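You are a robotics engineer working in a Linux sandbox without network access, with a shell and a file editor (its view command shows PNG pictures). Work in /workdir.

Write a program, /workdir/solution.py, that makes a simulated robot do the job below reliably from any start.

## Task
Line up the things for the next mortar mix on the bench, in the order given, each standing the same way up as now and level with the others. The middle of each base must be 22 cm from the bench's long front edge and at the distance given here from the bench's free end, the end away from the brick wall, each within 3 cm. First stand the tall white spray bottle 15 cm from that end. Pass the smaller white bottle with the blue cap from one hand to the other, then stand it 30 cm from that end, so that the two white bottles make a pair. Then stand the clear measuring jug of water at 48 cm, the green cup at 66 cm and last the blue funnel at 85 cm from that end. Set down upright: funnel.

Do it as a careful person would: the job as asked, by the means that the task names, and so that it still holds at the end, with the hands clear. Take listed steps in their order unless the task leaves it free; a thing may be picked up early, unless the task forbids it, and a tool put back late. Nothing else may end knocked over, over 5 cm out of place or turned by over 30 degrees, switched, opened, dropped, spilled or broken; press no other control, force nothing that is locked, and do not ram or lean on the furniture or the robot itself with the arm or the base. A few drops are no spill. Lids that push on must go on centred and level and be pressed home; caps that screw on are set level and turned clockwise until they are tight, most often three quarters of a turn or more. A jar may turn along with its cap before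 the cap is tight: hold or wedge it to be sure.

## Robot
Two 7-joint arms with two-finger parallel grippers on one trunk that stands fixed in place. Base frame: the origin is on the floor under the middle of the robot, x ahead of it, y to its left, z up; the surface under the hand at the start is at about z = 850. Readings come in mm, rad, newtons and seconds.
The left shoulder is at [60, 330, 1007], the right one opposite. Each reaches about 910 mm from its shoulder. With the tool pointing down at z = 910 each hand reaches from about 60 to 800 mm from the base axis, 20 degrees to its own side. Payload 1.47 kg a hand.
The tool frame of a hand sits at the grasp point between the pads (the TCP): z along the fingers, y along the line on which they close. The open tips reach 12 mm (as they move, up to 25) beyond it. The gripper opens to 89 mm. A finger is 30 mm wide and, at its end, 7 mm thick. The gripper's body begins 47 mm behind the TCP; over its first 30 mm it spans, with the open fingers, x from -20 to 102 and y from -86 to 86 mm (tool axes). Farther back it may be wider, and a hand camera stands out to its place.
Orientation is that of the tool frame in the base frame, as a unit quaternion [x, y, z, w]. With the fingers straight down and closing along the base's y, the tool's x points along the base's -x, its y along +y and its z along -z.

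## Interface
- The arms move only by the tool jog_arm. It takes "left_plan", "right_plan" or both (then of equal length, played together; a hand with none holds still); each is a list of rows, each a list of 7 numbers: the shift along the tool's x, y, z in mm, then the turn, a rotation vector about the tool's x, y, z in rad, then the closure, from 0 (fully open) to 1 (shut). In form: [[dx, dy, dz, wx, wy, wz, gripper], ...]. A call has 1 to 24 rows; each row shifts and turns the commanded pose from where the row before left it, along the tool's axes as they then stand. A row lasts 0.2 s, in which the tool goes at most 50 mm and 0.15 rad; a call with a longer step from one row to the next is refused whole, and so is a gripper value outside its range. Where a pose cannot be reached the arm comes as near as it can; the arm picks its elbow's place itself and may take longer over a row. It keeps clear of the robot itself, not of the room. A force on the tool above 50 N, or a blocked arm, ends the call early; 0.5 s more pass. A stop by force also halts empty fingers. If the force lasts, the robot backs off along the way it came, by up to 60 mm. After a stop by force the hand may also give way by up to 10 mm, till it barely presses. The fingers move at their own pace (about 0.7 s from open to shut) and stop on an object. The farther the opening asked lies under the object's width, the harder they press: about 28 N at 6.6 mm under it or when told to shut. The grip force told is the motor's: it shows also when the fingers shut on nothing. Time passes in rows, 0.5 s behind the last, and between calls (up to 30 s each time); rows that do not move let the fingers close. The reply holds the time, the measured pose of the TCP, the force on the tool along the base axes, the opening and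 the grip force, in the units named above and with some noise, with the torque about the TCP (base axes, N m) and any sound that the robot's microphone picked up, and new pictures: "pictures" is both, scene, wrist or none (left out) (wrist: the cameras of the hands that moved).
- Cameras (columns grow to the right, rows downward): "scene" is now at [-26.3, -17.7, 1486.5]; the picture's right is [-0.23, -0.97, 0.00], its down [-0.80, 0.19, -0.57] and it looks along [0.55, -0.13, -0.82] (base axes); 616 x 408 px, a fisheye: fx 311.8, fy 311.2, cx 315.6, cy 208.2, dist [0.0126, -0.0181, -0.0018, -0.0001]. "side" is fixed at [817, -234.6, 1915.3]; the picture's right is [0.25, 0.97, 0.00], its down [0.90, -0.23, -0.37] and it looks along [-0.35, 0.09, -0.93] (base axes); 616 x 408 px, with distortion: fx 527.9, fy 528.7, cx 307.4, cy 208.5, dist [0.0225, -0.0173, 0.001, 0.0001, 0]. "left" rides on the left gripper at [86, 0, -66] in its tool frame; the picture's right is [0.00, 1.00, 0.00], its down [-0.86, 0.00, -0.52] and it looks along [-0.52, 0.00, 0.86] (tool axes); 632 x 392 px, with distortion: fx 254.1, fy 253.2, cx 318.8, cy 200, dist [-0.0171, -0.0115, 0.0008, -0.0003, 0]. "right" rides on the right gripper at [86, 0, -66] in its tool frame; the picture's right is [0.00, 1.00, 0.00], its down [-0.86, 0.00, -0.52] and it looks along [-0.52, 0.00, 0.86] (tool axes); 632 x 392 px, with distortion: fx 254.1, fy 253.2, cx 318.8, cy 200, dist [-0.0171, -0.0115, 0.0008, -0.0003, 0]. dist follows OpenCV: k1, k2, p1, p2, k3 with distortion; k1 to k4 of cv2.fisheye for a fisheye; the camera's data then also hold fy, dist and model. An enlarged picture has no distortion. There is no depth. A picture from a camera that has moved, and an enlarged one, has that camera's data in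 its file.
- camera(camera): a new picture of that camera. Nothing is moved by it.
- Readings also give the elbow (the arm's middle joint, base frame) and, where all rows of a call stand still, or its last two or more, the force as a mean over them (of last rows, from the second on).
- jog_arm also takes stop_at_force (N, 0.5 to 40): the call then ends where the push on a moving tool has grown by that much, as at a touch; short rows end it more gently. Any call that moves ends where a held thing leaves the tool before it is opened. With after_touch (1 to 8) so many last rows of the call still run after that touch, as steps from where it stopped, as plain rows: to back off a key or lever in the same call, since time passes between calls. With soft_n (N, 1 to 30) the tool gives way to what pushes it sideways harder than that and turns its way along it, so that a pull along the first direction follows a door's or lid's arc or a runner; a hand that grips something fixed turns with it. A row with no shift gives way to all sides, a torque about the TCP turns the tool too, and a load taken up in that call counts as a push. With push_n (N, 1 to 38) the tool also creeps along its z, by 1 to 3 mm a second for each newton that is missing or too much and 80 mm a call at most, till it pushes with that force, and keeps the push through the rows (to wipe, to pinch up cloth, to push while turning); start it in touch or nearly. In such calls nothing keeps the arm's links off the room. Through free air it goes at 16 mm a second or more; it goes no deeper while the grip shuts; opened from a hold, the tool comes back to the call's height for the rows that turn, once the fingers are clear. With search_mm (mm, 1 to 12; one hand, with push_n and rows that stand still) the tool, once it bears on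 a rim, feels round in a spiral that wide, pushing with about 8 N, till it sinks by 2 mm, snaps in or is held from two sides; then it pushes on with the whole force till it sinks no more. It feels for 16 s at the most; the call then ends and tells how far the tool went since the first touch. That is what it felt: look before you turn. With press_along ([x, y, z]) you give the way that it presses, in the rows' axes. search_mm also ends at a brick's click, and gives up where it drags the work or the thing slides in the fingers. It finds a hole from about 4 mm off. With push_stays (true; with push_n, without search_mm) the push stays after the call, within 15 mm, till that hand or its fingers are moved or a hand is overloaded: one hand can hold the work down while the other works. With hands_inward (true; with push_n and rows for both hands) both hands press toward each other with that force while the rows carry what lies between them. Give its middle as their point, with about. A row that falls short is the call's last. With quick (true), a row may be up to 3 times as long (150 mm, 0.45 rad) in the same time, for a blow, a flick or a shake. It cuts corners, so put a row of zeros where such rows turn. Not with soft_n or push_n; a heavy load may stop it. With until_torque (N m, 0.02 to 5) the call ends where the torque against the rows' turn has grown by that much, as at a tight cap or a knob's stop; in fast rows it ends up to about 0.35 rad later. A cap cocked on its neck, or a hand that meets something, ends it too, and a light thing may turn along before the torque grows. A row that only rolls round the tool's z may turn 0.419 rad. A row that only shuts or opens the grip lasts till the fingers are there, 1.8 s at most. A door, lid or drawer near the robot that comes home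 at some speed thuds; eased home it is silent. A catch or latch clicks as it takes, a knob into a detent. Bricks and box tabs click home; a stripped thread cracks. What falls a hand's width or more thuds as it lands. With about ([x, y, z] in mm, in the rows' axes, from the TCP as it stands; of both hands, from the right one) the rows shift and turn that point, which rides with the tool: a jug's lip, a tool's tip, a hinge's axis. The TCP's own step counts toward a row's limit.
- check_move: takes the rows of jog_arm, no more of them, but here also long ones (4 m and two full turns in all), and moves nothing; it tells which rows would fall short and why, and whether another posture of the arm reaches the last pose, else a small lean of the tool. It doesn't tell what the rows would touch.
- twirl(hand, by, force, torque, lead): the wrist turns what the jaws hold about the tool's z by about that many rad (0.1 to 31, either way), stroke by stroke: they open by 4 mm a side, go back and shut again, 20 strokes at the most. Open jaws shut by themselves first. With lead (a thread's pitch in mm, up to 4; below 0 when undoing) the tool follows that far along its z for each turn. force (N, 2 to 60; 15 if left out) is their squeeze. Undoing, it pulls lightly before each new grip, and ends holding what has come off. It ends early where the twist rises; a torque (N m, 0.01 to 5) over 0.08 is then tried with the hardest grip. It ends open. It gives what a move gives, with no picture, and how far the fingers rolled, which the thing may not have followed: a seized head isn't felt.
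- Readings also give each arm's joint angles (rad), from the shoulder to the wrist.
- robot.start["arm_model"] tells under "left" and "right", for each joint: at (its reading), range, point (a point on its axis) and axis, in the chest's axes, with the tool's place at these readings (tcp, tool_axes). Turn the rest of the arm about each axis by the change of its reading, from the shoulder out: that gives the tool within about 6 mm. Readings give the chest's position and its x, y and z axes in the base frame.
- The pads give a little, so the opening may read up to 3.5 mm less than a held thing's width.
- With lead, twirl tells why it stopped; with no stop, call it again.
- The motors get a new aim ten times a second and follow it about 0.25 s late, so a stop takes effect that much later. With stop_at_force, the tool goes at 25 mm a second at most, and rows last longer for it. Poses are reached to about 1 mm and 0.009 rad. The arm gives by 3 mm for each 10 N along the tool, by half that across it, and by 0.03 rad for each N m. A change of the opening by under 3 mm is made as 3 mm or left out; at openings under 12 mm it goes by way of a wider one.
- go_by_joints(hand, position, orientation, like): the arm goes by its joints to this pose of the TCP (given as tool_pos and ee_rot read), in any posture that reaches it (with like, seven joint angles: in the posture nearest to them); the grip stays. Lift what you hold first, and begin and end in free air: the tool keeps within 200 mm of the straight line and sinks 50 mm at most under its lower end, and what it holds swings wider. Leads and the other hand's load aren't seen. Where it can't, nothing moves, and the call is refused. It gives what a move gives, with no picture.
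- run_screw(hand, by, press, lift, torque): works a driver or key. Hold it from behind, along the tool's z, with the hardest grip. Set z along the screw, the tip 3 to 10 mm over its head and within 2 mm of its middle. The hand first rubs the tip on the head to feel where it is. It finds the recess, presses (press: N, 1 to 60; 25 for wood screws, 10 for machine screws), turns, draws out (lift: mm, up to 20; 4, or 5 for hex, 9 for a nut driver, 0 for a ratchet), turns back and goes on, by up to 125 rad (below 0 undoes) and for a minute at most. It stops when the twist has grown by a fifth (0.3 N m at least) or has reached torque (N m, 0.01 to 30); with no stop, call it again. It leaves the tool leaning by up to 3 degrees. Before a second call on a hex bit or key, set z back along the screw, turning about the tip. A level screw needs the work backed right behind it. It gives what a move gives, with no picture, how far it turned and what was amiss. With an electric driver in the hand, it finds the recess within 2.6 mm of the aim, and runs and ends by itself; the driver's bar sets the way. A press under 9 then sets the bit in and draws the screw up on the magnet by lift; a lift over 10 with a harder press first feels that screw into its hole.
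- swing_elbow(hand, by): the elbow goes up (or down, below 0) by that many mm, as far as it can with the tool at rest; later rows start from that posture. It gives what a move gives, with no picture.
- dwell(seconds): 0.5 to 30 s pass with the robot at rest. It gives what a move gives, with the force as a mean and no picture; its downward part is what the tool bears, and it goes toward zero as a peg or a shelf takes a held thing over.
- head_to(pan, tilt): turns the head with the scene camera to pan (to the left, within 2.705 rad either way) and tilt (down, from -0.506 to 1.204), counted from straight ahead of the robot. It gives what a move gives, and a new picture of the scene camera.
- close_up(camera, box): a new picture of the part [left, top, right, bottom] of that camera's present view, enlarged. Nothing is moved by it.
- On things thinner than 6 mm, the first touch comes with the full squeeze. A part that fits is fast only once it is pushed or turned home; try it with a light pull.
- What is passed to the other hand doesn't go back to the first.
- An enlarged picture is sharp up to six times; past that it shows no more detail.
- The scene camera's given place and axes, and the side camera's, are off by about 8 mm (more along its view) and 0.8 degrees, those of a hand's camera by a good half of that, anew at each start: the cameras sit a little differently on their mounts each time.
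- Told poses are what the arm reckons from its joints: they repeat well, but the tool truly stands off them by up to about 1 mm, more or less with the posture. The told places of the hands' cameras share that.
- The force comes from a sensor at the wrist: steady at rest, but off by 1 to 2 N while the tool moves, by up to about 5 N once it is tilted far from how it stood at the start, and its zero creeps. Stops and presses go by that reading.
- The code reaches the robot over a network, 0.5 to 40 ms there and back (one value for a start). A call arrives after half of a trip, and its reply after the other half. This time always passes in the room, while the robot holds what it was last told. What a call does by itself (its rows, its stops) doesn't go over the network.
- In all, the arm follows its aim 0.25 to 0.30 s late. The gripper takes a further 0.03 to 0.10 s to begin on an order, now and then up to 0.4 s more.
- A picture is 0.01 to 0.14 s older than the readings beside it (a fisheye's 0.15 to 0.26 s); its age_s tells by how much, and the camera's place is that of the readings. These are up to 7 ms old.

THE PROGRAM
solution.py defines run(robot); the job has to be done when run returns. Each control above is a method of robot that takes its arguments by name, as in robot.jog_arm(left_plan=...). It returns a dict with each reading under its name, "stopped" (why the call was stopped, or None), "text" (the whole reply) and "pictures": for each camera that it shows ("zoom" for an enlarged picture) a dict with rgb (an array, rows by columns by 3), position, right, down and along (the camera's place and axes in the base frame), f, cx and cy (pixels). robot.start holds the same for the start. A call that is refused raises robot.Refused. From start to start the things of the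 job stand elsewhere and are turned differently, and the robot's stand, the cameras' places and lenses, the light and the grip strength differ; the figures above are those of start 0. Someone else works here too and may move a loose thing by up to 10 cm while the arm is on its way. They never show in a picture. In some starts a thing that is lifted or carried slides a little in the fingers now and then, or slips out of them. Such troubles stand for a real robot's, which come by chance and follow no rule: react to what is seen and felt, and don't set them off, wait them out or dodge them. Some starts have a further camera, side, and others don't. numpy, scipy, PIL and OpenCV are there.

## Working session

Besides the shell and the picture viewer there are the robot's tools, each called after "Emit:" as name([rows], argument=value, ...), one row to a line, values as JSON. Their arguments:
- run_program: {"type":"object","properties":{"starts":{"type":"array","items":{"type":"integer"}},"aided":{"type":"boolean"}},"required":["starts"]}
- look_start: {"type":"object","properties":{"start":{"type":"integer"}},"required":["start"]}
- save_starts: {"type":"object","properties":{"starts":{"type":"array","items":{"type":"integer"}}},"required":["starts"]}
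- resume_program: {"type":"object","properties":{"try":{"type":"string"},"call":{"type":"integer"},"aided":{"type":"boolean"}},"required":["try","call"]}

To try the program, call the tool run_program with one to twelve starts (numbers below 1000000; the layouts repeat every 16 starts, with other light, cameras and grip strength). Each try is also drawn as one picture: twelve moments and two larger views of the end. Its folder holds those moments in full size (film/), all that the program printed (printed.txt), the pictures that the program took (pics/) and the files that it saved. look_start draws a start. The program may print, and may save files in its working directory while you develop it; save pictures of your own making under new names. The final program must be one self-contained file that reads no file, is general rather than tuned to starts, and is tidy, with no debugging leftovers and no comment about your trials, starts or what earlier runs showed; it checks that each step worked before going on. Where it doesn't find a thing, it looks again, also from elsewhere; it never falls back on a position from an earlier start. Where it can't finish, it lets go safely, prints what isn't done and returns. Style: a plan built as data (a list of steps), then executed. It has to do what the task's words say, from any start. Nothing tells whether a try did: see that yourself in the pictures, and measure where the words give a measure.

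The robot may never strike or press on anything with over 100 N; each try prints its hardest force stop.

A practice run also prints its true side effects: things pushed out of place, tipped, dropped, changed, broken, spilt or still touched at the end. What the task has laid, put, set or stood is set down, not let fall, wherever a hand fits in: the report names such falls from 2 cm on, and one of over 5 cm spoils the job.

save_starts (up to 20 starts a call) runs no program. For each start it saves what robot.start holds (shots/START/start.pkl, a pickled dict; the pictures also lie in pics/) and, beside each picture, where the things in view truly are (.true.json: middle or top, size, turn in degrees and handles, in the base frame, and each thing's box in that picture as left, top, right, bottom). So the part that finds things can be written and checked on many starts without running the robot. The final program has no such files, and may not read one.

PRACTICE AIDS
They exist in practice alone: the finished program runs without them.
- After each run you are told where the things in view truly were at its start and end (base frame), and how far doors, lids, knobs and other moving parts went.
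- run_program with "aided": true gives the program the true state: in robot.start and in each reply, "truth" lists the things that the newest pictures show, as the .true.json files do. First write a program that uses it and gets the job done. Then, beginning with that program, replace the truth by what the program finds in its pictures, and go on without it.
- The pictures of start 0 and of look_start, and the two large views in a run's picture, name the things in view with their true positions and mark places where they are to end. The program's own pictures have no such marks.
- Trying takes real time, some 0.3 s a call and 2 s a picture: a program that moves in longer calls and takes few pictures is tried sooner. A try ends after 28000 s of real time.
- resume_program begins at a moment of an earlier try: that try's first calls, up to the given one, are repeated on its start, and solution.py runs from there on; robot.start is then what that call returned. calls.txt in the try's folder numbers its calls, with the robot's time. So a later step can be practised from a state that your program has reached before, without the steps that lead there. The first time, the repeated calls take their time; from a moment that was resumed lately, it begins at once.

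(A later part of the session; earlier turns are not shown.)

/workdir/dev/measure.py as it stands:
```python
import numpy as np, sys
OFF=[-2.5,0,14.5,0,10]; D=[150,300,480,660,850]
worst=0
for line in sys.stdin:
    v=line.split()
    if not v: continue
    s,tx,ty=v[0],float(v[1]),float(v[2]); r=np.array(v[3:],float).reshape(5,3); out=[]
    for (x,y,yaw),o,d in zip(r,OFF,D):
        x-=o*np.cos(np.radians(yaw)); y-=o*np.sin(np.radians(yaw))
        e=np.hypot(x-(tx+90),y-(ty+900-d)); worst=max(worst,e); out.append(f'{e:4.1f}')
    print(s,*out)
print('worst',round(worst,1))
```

Emit:
run_program(starts=[2012,2013,2014,2015,73452,318765,540110,902351])

```text
start 2012: the program ran to its end; ended at 251 s after 201 calls; force stops 0; side effects: none; picture: runs/031_start2012/film.png
truly, at the start (base frame, mm): spray bottle middle [476.0, 72.0, 985.0], turned -90.0 degrees; front of the bench top [490.0, -450.0, 850.0], turned -90.0 degrees; plasticiser bottle middle [434.0, -462.0, 932.0], turned 95.0 degrees; measuring jug middle [697.0, -227.0, 922.0], turned -90.0 degrees; mixing cup middle [585.0, -576.0, 893.0], turned 72.0 degrees; funnel middle [440.0, -165.0, 912.0], turned -90.0 degrees; spray bottle trigger middle [476.0, 109.0, 1075.0], turned to -0.0 degrees (shut 0.0, open 20.0); bottle cap middle [434.0, -462.0, 1010.0], turned 95.0 degrees
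truly, at the end (base frame, mm): spray bottle middle [578.0, 304.0, 985.0], turned -90.0 degrees; front of the bench top [490.0, -450.0, 850.0], turned -90.0 degrees; plasticiser bottle middle [574.0, 149.0, 932.0], turned 96.0 degrees; measuring jug middle [573.0, -44.0, 922.0], turned -93.0 degrees; mixing cup middle [582.0, -207.0, 893.0], turned 71.0 degrees; funnel middle [579.0, -408.0, 912.0], turned -90.0 degrees; spray bottle trigger middle [578.0, 340.0, 1075.0], turned to -0.0 degrees (shut 0.0, open 20.0); bottle cap middle [574.0, 149.0, 1010.0], turned 96.0 degrees
truly, parts that move: spray bottle trigger turns from 0 (shut) to 20 (open) degrees: -0 at the start, -0 to -0 on the way, -0 at the end; bench scale tare button slides from 0 (shut) to 2 (open) mm: -0 at the start, -0 to -0 on the way, -0 at the end; belt direction switch turns from -40 (shut) to 40 (open) degrees: 40 at the start, 40 to 40 on the way, 40 at the end; power isolator turns from -90 (shut) to 0 (open) degrees: 0 at the start, 0 to 0 on the way, 0 at the end; belt speed dial turns from -60 (shut) to 60 (open) degrees: 0 at the start, 0 to 0 on the way, 0 at the end; start button slides from 0 (shut) to 5 (open) mm: -0 at the start, -0 to -0 on the way, -0 at the end; stop button slides from 0 (shut) to 5 (open) mm: -0 at the start, -0 to -0 on the way, -0 at the end; count reset button slides from 0 (shut) to 5 (open) mm: -0 at the start, -0 to -0 on the way, -0 at the end
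Done: stand the spray bottle
Done: pass the small bottle
Done: stand the jug
Done: stand the cup
Done: stand the funnel

start 2013: the program ran to its end; ended at 241 s after 191 calls; force stops 0; side effects: none; picture: runs/031_start2013/film.png
truly, at the start (base frame, mm): spray bottle middle [457.0, 61.0, 985.0], turned -90.0 degrees; front of the bench top [490.0, -450.0, 850.0], turned -90.0 degrees; plasticiser bottle middle [552.0, -404.0, 932.0], turned 83.0 degrees; measuring jug middle [669.0, -274.0, 922.0], turned -90.0 degrees; mixing cup middle [512.0, -610.0, 893.0], turned 126.0 degrees; funnel middle [440.0, -171.0, 912.0], turned -90.0 degrees; spray bottle trigger middle [457.0, 98.0, 1075.0], turned to -0.0 degrees (shut 0.0, open 20.0); bottle cap middle [552.0, -404.0, 1010.0], turned 83.0 degrees
truly, at the end (base frame, mm): spray bottle middle [580.0, 305.0, 985.0], turned -90.0 degrees; front of the bench top [490.0, -450.0, 850.0], turned -90.0 degrees; plasticiser bottle middle [579.0, 151.0, 932.0], turned 83.0 degrees; measuring jug middle [577.0, -45.0, 922.0], turned -92.0 degrees; mixing cup middle [581.0, -213.0, 893.0], turned 124.0 degrees; funnel middle [583.0, -410.0, 912.0], turned -90.0 degrees; spray bottle trigger middle [580.0, 342.0, 1075.0], turned to -0.0 degrees (shut 0.0, open 20.0); bottle cap middle [579.0, 151.0, 1010.0], turned 83.0 degrees
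truly, parts that move: spray bottle trigger turns from 0 (shut) to 20 (open) degrees: -0 at the start, -0 to -0 on the way, -0 at the end; bench scale tare button slides from 0 (shut) to 2 (open) mm: -0 at the start, -0 to -0 on the way, -0 at the end; belt speed dial turns from -60 (shut) to 60 (open) degrees: 0 at the start, 0 to 0 on the way, 0 at the end; belt direction switch turns from -40 (shut) to 40 (open) degrees: 40 at the start, 40 to 40 on the way, 40 at the end; agitator switch turns from -40 (shut) to 40 (open) degrees: -40 at the start, -40 to -40 on the way, -40 at the end; emergency stop slides from 0 (shut) to 8 (open) mm: 0 at the start, 0 to 0 on the way, 0 at the end; power isolator turns from -90 (shut) to 0 (open) degrees: 0 at the start, 0 to 0 on the way, 0 at the end; count reset button slides from 0 (shut) to 5 (open) mm: -0 at the start, -0 to -0 on the way, -0 at the end
Done: stand the spray bottle
Done: pass the small bottle
Done: stand the jug
Done: stand the cup
Done: stand the funnel

start 2014: the program ran to its end; ended at 253 s after 207 calls; force stops 0; side effects: none; picture: runs/031_start2014/film.png
truly, at the start (base frame, mm): spray bottle middle [434.0, 153.0, 985.0], turned -90.0 degrees; front of the bench top [540.0, -400.0, 850.0], turned -90.0 degrees; plasticiser bottle middle [582.0, -246.0, 932.0], turned 95.0 degrees; measuring jug middle [840.0, -149.0, 922.0], turned -90.0 degrees; mixing cup middle [583.0, -443.0, 893.0], turned -51.0 degrees; funnel middle [490.0, -125.0, 912.0], turned -90.0 degrees; spray bottle trigger middle [434.0, 190.0, 1075.0], turned to -0.0 degrees (shut 0.0, open 20.0); bottle cap middle [582.0, -246.0, 1010.0], turned 95.0 degrees
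truly, at the end (base frame, mm): spray bottle middle [628.0, 349.0, 985.0], turned -90.0 degrees; front of the bench top [540.0, -400.0, 850.0], turned -90.0 degrees; plasticiser bottle middle [626.0, 200.0, 932.0], turned 100.0 degrees; measuring jug middle [630.0, 6.0, 922.0], turned -86.0 degrees; mixing cup middle [631.0, -159.0, 893.0], turned -49.0 degrees; funnel middle [630.0, -360.0, 912.0], turned -90.0 degrees; spray bottle trigger middle [628.0, 386.0, 1075.0], turned to -0.0 degrees (shut 0.0, open 20.0); bottle cap middle [626.0, 200.0, 1010.0], turned 100.0 degrees
truly, parts that move: spray bottle trigger turns from 0 (shut) to 20 (open) degrees: -0 at the start, -0 to -0 on the way, -0 at the end; bench scale tare button slides from 0 (shut) to 2 (open) mm: -0 at the start, -0 to -0 on the way, -0 at the end; belt direction switch turns from -40 (shut) to 40 (open) degrees: 40 at the start, 40 to 40 on the way, 40 at the end; power isolator turns from -90 (shut) to 0 (open) degrees: 0 at the start, 0 to 0 on the way, 0 at the end; belt speed dial turns from -60 (shut) to 60 (open) degrees: 0 at the start, 0 to 0 on the way, 0 at the end; stop button slides from 0 (shut) to 5 (open) mm: -0 at the start, -0 to -0 on the way, -0 at the end; start button slides from 0 (shut) to 5 (open) mm: -0 at the start, -0 to -0 on the way, -0 at the end; mortar pump slides from 0 (shut) to 35 (open) mm: -0 at the start, -0 to -0 on the way, -0 at the end
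jug: the jug slipped in the right hand
Done: stand the spray bottle
Done: pass the small bottle
Done: stand the jug
Done: stand the cup
Done: stand the funnel

start 2015: the program ran to its end; ended at 269 s after 220 calls; force stops 0; side effects: none; picture: runs/031_start2015/film.png
truly, at the start (base frame, mm): spray bottle middle [496.0, 270.0, 985.0], turned -90.0 degrees; front of the bench top [490.0, -400.0, 850.0], turned -90.0 degrees; plasticiser bottle middle [426.0, -487.0, 932.0], turned 125.0 degrees; measuring jug middle [654.0, -221.0, 922.0], turned -90.0 degrees; mixing cup middle [442.0, -366.0, 893.0], turned 97.0 degrees; funnel middle [415.0, -172.0, 912.0], turned 89.0 degrees; spray bottle trigger middle [496.0, 307.0, 1075.0], turned to -0.0 degrees (shut 0.0, open 20.0); bottle cap middle [426.0, -487.0, 1010.0], turned 125.0 degrees
truly, at the end (base frame, mm): spray bottle middle [581.0, 352.0, 985.0], turned -90.0 degrees; front of the bench top [490.0, -400.0, 850.0], turned -90.0 degrees; plasticiser bottle middle [578.0, 202.0, 932.0], turned 126.0 degrees; measuring jug middle [578.0, 11.0, 922.0], turned -89.0 degrees; mixing cup middle [583.0, -155.0, 893.0], turned 96.0 degrees; funnel middle [581.0, -338.0, 912.0], turned 87.0 degrees; spray bottle trigger middle [581.0, 389.0, 1075.0], turned to -0.0 degrees (shut 0.0, open 20.0); bottle cap middle [578.0, 202.0, 1010.0], turned 126.0 degrees
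truly, parts that move: spray bottle trigger turns from 0 (shut) to 20 (open) degrees: -0 at the start, -0 to -0 on the way, -0 at the end; bench scale tare button slides from 0 (shut) to 2 (open) mm: -0 at the start, -0 to -0 on the way, -0 at the end; agitator switch turns from -40 (shut) to 40 (open) degrees: -40 at the start, -40 to -40 on the way, -40 at the end; emergency stop slides from 0 (shut) to 8 (open) mm: 0 at the start, 0 to 0 on the way, 0 at the end; belt speed dial turns from -60 (shut) to 60 (open) degrees: 0 at the start, 0 to 0 on the way, 0 at the end; belt direction switch turns from -40 (shut) to 40 (open) degrees: 40 at the start, 40 to 40 on the way, 40 at the end; count reset button slides from 0 (shut) to 5 (open) mm: -0 at the start, -0 to -0 on the way, -0 at the end; power isolator turns from -90 (shut) to 0 (open) degrees: 0 at the start, 0 to 0 on the way, 0 at the end
spray bottle: the spray bottle slipped in the left hand
funnel: the funnel is not where it was
Done: stand the spray bottle
Done: pass the small bottle
Done: stand the jug
Done: stand the cup
Done: stand the funnel

start 73452: the program ran to its end; ended at 248 s after 202 calls; force stops 0; side effects: none; picture: runs/031_start73452/film.png
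truly, at the start (base frame, mm): spray bottle middle [476.0, 72.0, 985.0], turned -90.0 degrees; front of the bench top [490.0, -450.0, 850.0], turned -90.0 degrees; plasticiser bottle middle [434.0, -462.0, 932.0], turned 95.0 degrees; measuring jug middle [697.0, -227.0, 922.0], turned -90.0 degrees; mixing cup middle [585.0, -576.0, 893.0], turned 72.0 degrees; funnel middle [440.0, -165.0, 912.0], turned -90.0 degrees; spray bottle trigger middle [476.0, 109.0, 1075.0], turned to -0.0 degrees (shut 0.0, open 20.0); bottle cap middle [434.0, -462.0, 1010.0], turned 95.0 degrees
truly, at the end (base frame, mm): spray bottle middle [578.0, 304.0, 985.0], turned -90.0 degrees; front of the bench top [490.0, -450.0, 850.0], turned -90.0 degrees; plasticiser bottle middle [579.0, 150.0, 932.0], turned 96.0 degrees; measuring jug middle [576.0, -41.0, 922.0], turned -93.0 degrees; mixing cup middle [586.0, -206.0, 893.0], turned 74.0 degrees; funnel middle [581.0, -406.0, 912.0], turned -90.0 degrees; spray bottle trigger middle [578.0, 340.0, 1075.0], turned to -0.0 degrees (shut 0.0, open 20.0); bottle cap middle [579.0, 150.0, 1010.0], turned 96.0 degrees
truly, parts that move: spray bottle trigger turns from 0 (shut) to 20 (open) degrees: -0 at the start, -0 to -0 on the way, -0 at the end; bench scale tare button slides from 0 (shut) to 2 (open) mm: -0 at the start, -0 to -0 on the way, -0 at the end; belt direction switch turns from -40 (shut) to 40 (open) degrees: 40 at the start, 40 to 40 on the way, 40 at the end; power isolator turns from -90 (shut) to 0 (open) degrees: 0 at the start, 0 to 0 on the way, 0 at the end; belt speed dial turns from -60 (shut) to 60 (open) degrees: 0 at the start, 0 to 0 on the way, 0 at the end; start button slides from 0 (shut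) to 5 (open) mm: -0 at the start, -0 to -0 on the way, -0 at the end; stop button slides from 0 (shut) to 5 (open) mm: -0 at the start, -0 to -0 on the way, -0 at the end; count reset button slides from 0 (shut) to 5 (open) mm: -0 at the start, -0 to -0 on the way, -0 at the end
Done: stand the spray bottle
Done: pass the small bottle
Done: stand the jug
Done: stand the cup
Done: stand the funnel

start 318765: the program ran to its end; ended at 248 s after 194 calls; force stops 0; side effects: none; picture: runs/031_start318765/film.png
truly, at the start (base frame, mm): spray bottle middle [457.0, 61.0, 985.0], turned -90.0 degrees; front of the bench top [490.0, -450.0, 850.0], turned -90.0 degrees; plasticiser bottle middle [552.0, -404.0, 932.0], turned 83.0 degrees; measuring jug middle [669.0, -274.0, 922.0], turned -90.0 degrees; mixing cup middle [512.0, -610.0, 893.0], turned 126.0 degrees; funnel middle [440.0, -171.0, 912.0], turned -90.0 degrees; bottle cap middle [552.0, -404.0, 1010.0], turned 83.0 degrees; spray bottle trigger middle [457.0, 98.0, 1075.0], turned to -0.0 degrees (shut 0.0, open 20.0)
truly, at the end (base frame, mm): spray bottle middle [579.0, 303.0, 985.0], turned -90.0 degrees; front of the bench top [490.0, -450.0, 850.0], turned -90.0 degrees; plasticiser bottle middle [577.0, 151.0, 932.0], turned 83.0 degrees; measuring jug middle [574.0, -43.0, 922.0], turned -92.0 degrees; mixing cup middle [582.0, -208.0, 893.0], turned 124.0 degrees; funnel middle [582.0, -406.0, 912.0], turned -90.0 degrees; spray bottle trigger middle [579.0, 340.0, 1075.0], turned to -0.0 degrees (shut 0.0, open 20.0); bottle cap middle [577.0, 151.0, 1010.0], turned 83.0 degrees
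truly, parts that move: spray bottle trigger turns from 0 (shut) to 20 (open) degrees: -0 at the start, -0 to -0 on the way, -0 at the end; bench scale tare button slides from 0 (shut) to 2 (open) mm: -0 at the start, -0 to -0 on the way, -0 at the end; belt speed dial turns from -60 (shut) to 60 (open) degrees: 0 at the start, 0 to 0 on the way, 0 at the end; belt direction switch turns from -40 (shut) to 40 (open) degrees: 40 at the start, 40 to 40 on the way, 40 at the end; agitator switch turns from -40 (shut) to 40 (open) degrees: -40 at the start, -40 to -40 on the way, -40 at the end; emergency stop slides from 0 (shut) to 8 (open) mm: 0 at the start, 0 to 0 on the way, 0 at the end; power isolator turns from -90 (shut) to 0 (open) degrees: 0 at the start, 0 to 0 on the way, 0 at the end; count reset button slides from 0 (shut) to 5 (open) mm: -0 at the start, -0 to -0 on the way, -0 at the end
Done: stand the spray bottle
Done: pass the small bottle
Done: stand the jug
Done: stand the cup
Done: stand the funnel

start 540110: the program ran to its end; ended at 245 s after 190 calls; force stops 0; side effects: none; picture: runs/031_start540110/film.png
truly, at the start (base frame, mm): spray bottle middle [434.0, 153.0, 985.0], turned -90.0 degrees; front of the bench top [540.0, -400.0, 850.0], turned -90.0 degrees; plasticiser bottle middle [582.0, -246.0, 932.0], turned 95.0 degrees; measuring jug middle [840.0, -149.0, 922.0], turned -90.0 degrees; mixing cup middle [583.0, -443.0, 893.0], turned -51.0 degrees; funnel middle [490.0, -125.0, 912.0], turned -90.0 degrees; spray bottle trigger middle [434.0, 190.0, 1075.0], turned to -0.0 degrees (shut 0.0, open 20.0); bottle cap middle [582.0, -246.0, 1010.0], turned 95.0 degrees
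truly, at the end (base frame, mm): spray bottle middle [626.0, 352.0, 985.0], turned -90.0 degrees; front of the bench top [540.0, -400.0, 850.0], turned -90.0 degrees; plasticiser bottle middle [626.0, 202.0, 932.0], turned 97.0 degrees; measuring jug middle [625.0, 5.0, 922.0], turned -94.0 degrees; mixing cup middle [632.0, -160.0, 893.0], turned -53.0 degrees; funnel middle [632.0, -358.0, 912.0], turned -90.0 degrees; spray bottle trigger middle [626.0, 388.0, 1075.0], turned to -0.0 degrees (shut 0.0, open 20.0); bottle cap middle [626.0, 202.0, 1010.0], turned 97.0 degrees
truly, parts that move: spray bottle trigger turns from 0 (shut) to 20 (open) degrees: -0 at the start, -0 to -0 on the way, -0 at the end; bench scale tare button slides from 0 (shut) to 2 (open) mm: -0 at the start, -0 to -0 on the way, -0 at the end; belt direction switch turns from -40 (shut) to 40 (open) degrees: 40 at the start, 40 to 40 on the way, 40 at the end; power isolator turns from -90 (shut) to 0 (open) degrees: 0 at the start, 0 to 0 on the way, 0 at the end; belt speed dial turns from -60 (shut) to 60 (open) degrees: 0 at the start, 0 to 0 on the way, 0 at the end; stop button slides from 0 (shut) to 5 (open) mm: -0 at the start, -0 to -0 on the way, -0 at the end; start button slides from 0 (shut) to 5 (open) mm: -0 at the start, -0 to -0 on the way, -0 at the end; mortar pump slides from 0 (shut) to 35 (open) mm: -0 at the start, -0 to -0 on the way, -0 at the end
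Done: stand the spray bottle
Done: pass the small bottle
Done: stand the jug
Done: stand the cup
Done: stand the funnel

start 902351: the program ran to its end; ended at 243 s after 193 calls; force stops 0; side effects: none; picture: runs/031_start902351/film.png
truly, at the start (base frame, mm): spray bottle middle [496.0, 270.0, 985.0], turned -90.0 degrees; front of the bench top [490.0, -400.0, 850.0], turned -90.0 degrees; plasticiser bottle middle [426.0, -487.0, 932.0], turned 125.0 degrees; measuring jug middle [654.0, -221.0, 922.0], turned -90.0 degrees; mixing cup middle [442.0, -366.0, 893.0], turned 97.0 degrees; funnel middle [415.0, -172.0, 912.0], turned 89.0 degrees; spray bottle trigger middle [496.0, 307.0, 1075.0], turned to -0.0 degrees (shut 0.0, open 20.0); bottle cap middle [426.0, -487.0, 1010.0], turned 125.0 degrees
truly, at the end (base frame, mm): spray bottle middle [579.0, 350.0, 985.0], turned -90.0 degrees; front of the bench top [490.0, -400.0, 850.0], turned -90.0 degrees; plasticiser bottle middle [582.0, 201.0, 932.0], turned 128.0 degrees; measuring jug middle [577.0, 9.0, 922.0], turned -90.0 degrees; mixing cup middle [578.0, -158.0, 893.0], turned 97.0 degrees; funnel middle [580.0, -337.0, 912.0], turned 89.0 degrees; spray bottle trigger middle [579.0, 386.0, 1075.0], turned to -0.0 degrees (shut 0.0, open 20.0); bottle cap middle [582.0, 201.0, 1010.0], turned 128.0 degrees
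truly, parts that move: spray bottle trigger turns from 0 (shut) to 20 (open) degrees: -0 at the start, -0 to -0 on the way, -0 at the end; bench scale tare button slides from 0 (shut) to 2 (open) mm: -0 at the start, -0 to -0 on the way, -0 at the end; agitator switch turns from -40 (shut) to 40 (open) degrees: -40 at the start, -40 to -40 on the way, -40 at the end; emergency stop slides from 0 (shut) to 8 (open) mm: 0 at the start, 0 to 0 on the way, 0 at the end; belt speed dial turns from -60 (shut) to 60 (open) degrees: 0 at the start, 0 to 0 on the way, 0 at the end; belt direction switch turns from -40 (shut) to 40 (open) degrees: 40 at the start, 40 to 40 on the way, 40 at the end; count reset button slides from 0 (shut) to 5 (open) mm: -0 at the start, -0 to -0 on the way, -0 at the end; power isolator turns from -90 (shut) to 0 (open) degrees: 0 at the start, 0 to 0 on the way, 0 at the end
Done: stand the spray bottle
Done: pass the small bottle
Done: stand the jug
Done: stand the cup
Done: stand the funnel
```

```bash
cd /workdir && python dev/measure.py <<'EOF'
2012 490 -450 578 304 -90 574 149 96 573 -44 -93 582 -207 71 579 -408 -90
2013 490 -450 580 305 -90 579 151 83 577 -45 -92 581 -213 124 583 -410 -90
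2014 540 -400 628 349 -90 626 200 100 630 6 -86 631 -159 -49 630 -360 -90
2015 490 -400 581 352 -90 578 202 126 578 11 -89 583 -155 96 581 -338 87
73452 490 -450 578 304 -90 579 150 96 576 -41 -93 586 -206 74 581 -406 -90
318765 490 -450 579 303 -90 577 151 83 574 -43 -92 582 -208 124 582 -406 -90
540110 540 -400 626 352 -90 626 202 97 625 5 -94 632 -160 -53 632 -358 -90
902351 490 -400 579 350 -90 582 201 128 577 9 -90 578 -158 97 580 -337 89
EOF
cmp solution.py dev/final_v3.py && cmp solution.py runs/031_start2015/solution.py && echo "solution.py is the tested file"
```

```text
2012  2.5  6.1  6.3  3.6  2.2
2013  2.5  1.4  2.5  3.2  3.0
2014  4.0  4.0  1.1  1.4  0.0
2015  1.1  2.8  5.9  5.8  2.1
73452  2.5  1.0  4.8  7.2  4.1
318765  1.1  3.2  5.7  2.8  4.5
540110  4.0  4.5  4.0  2.0  2.8
902351  2.7  2.2  4.6  2.8  3.0
worst 7.2
solution.py is the tested file
```

View /workdir/runs/031_start2015/film.png

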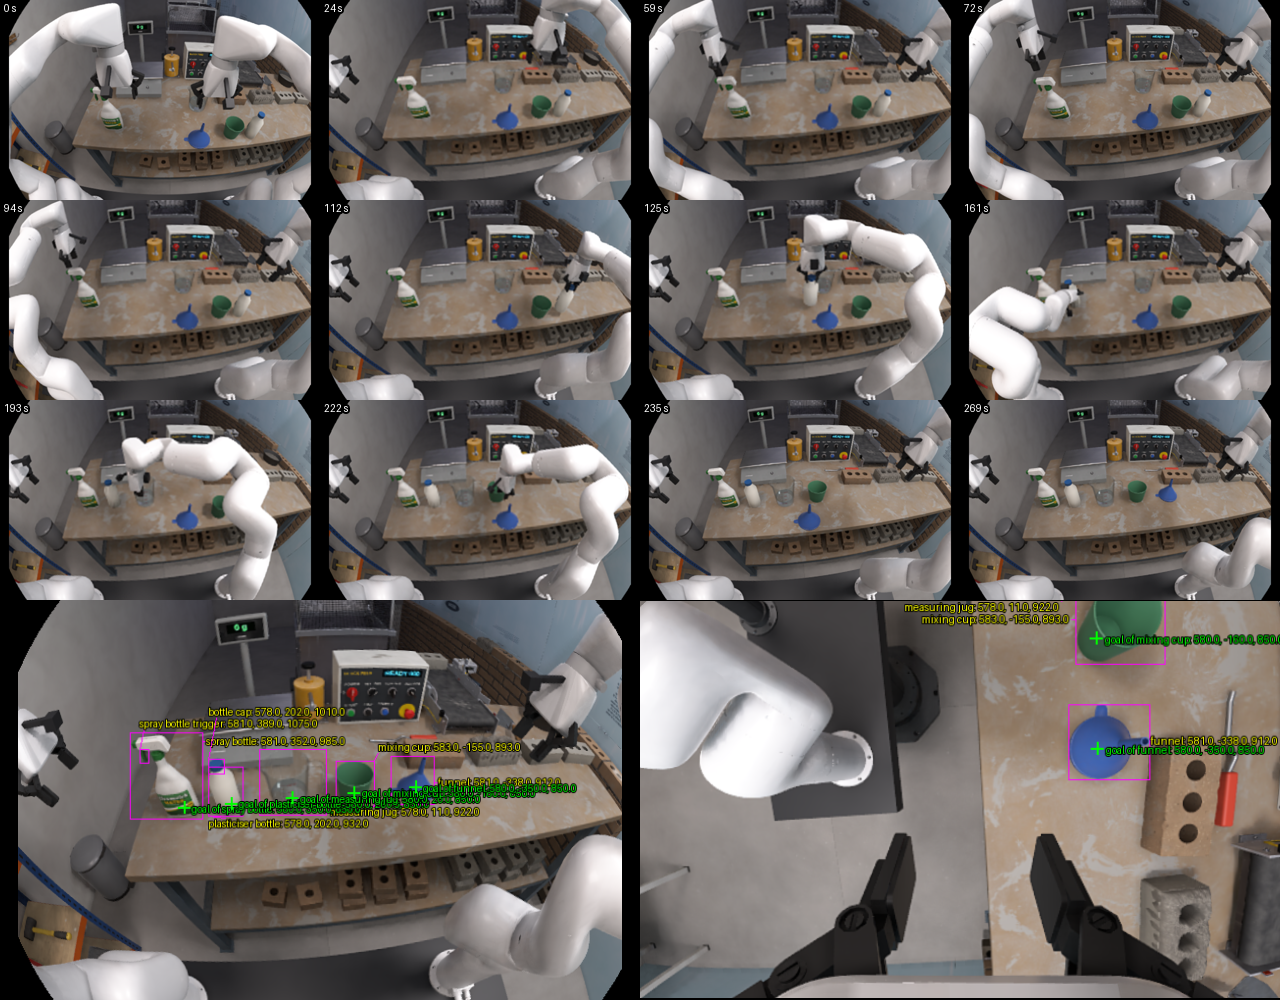

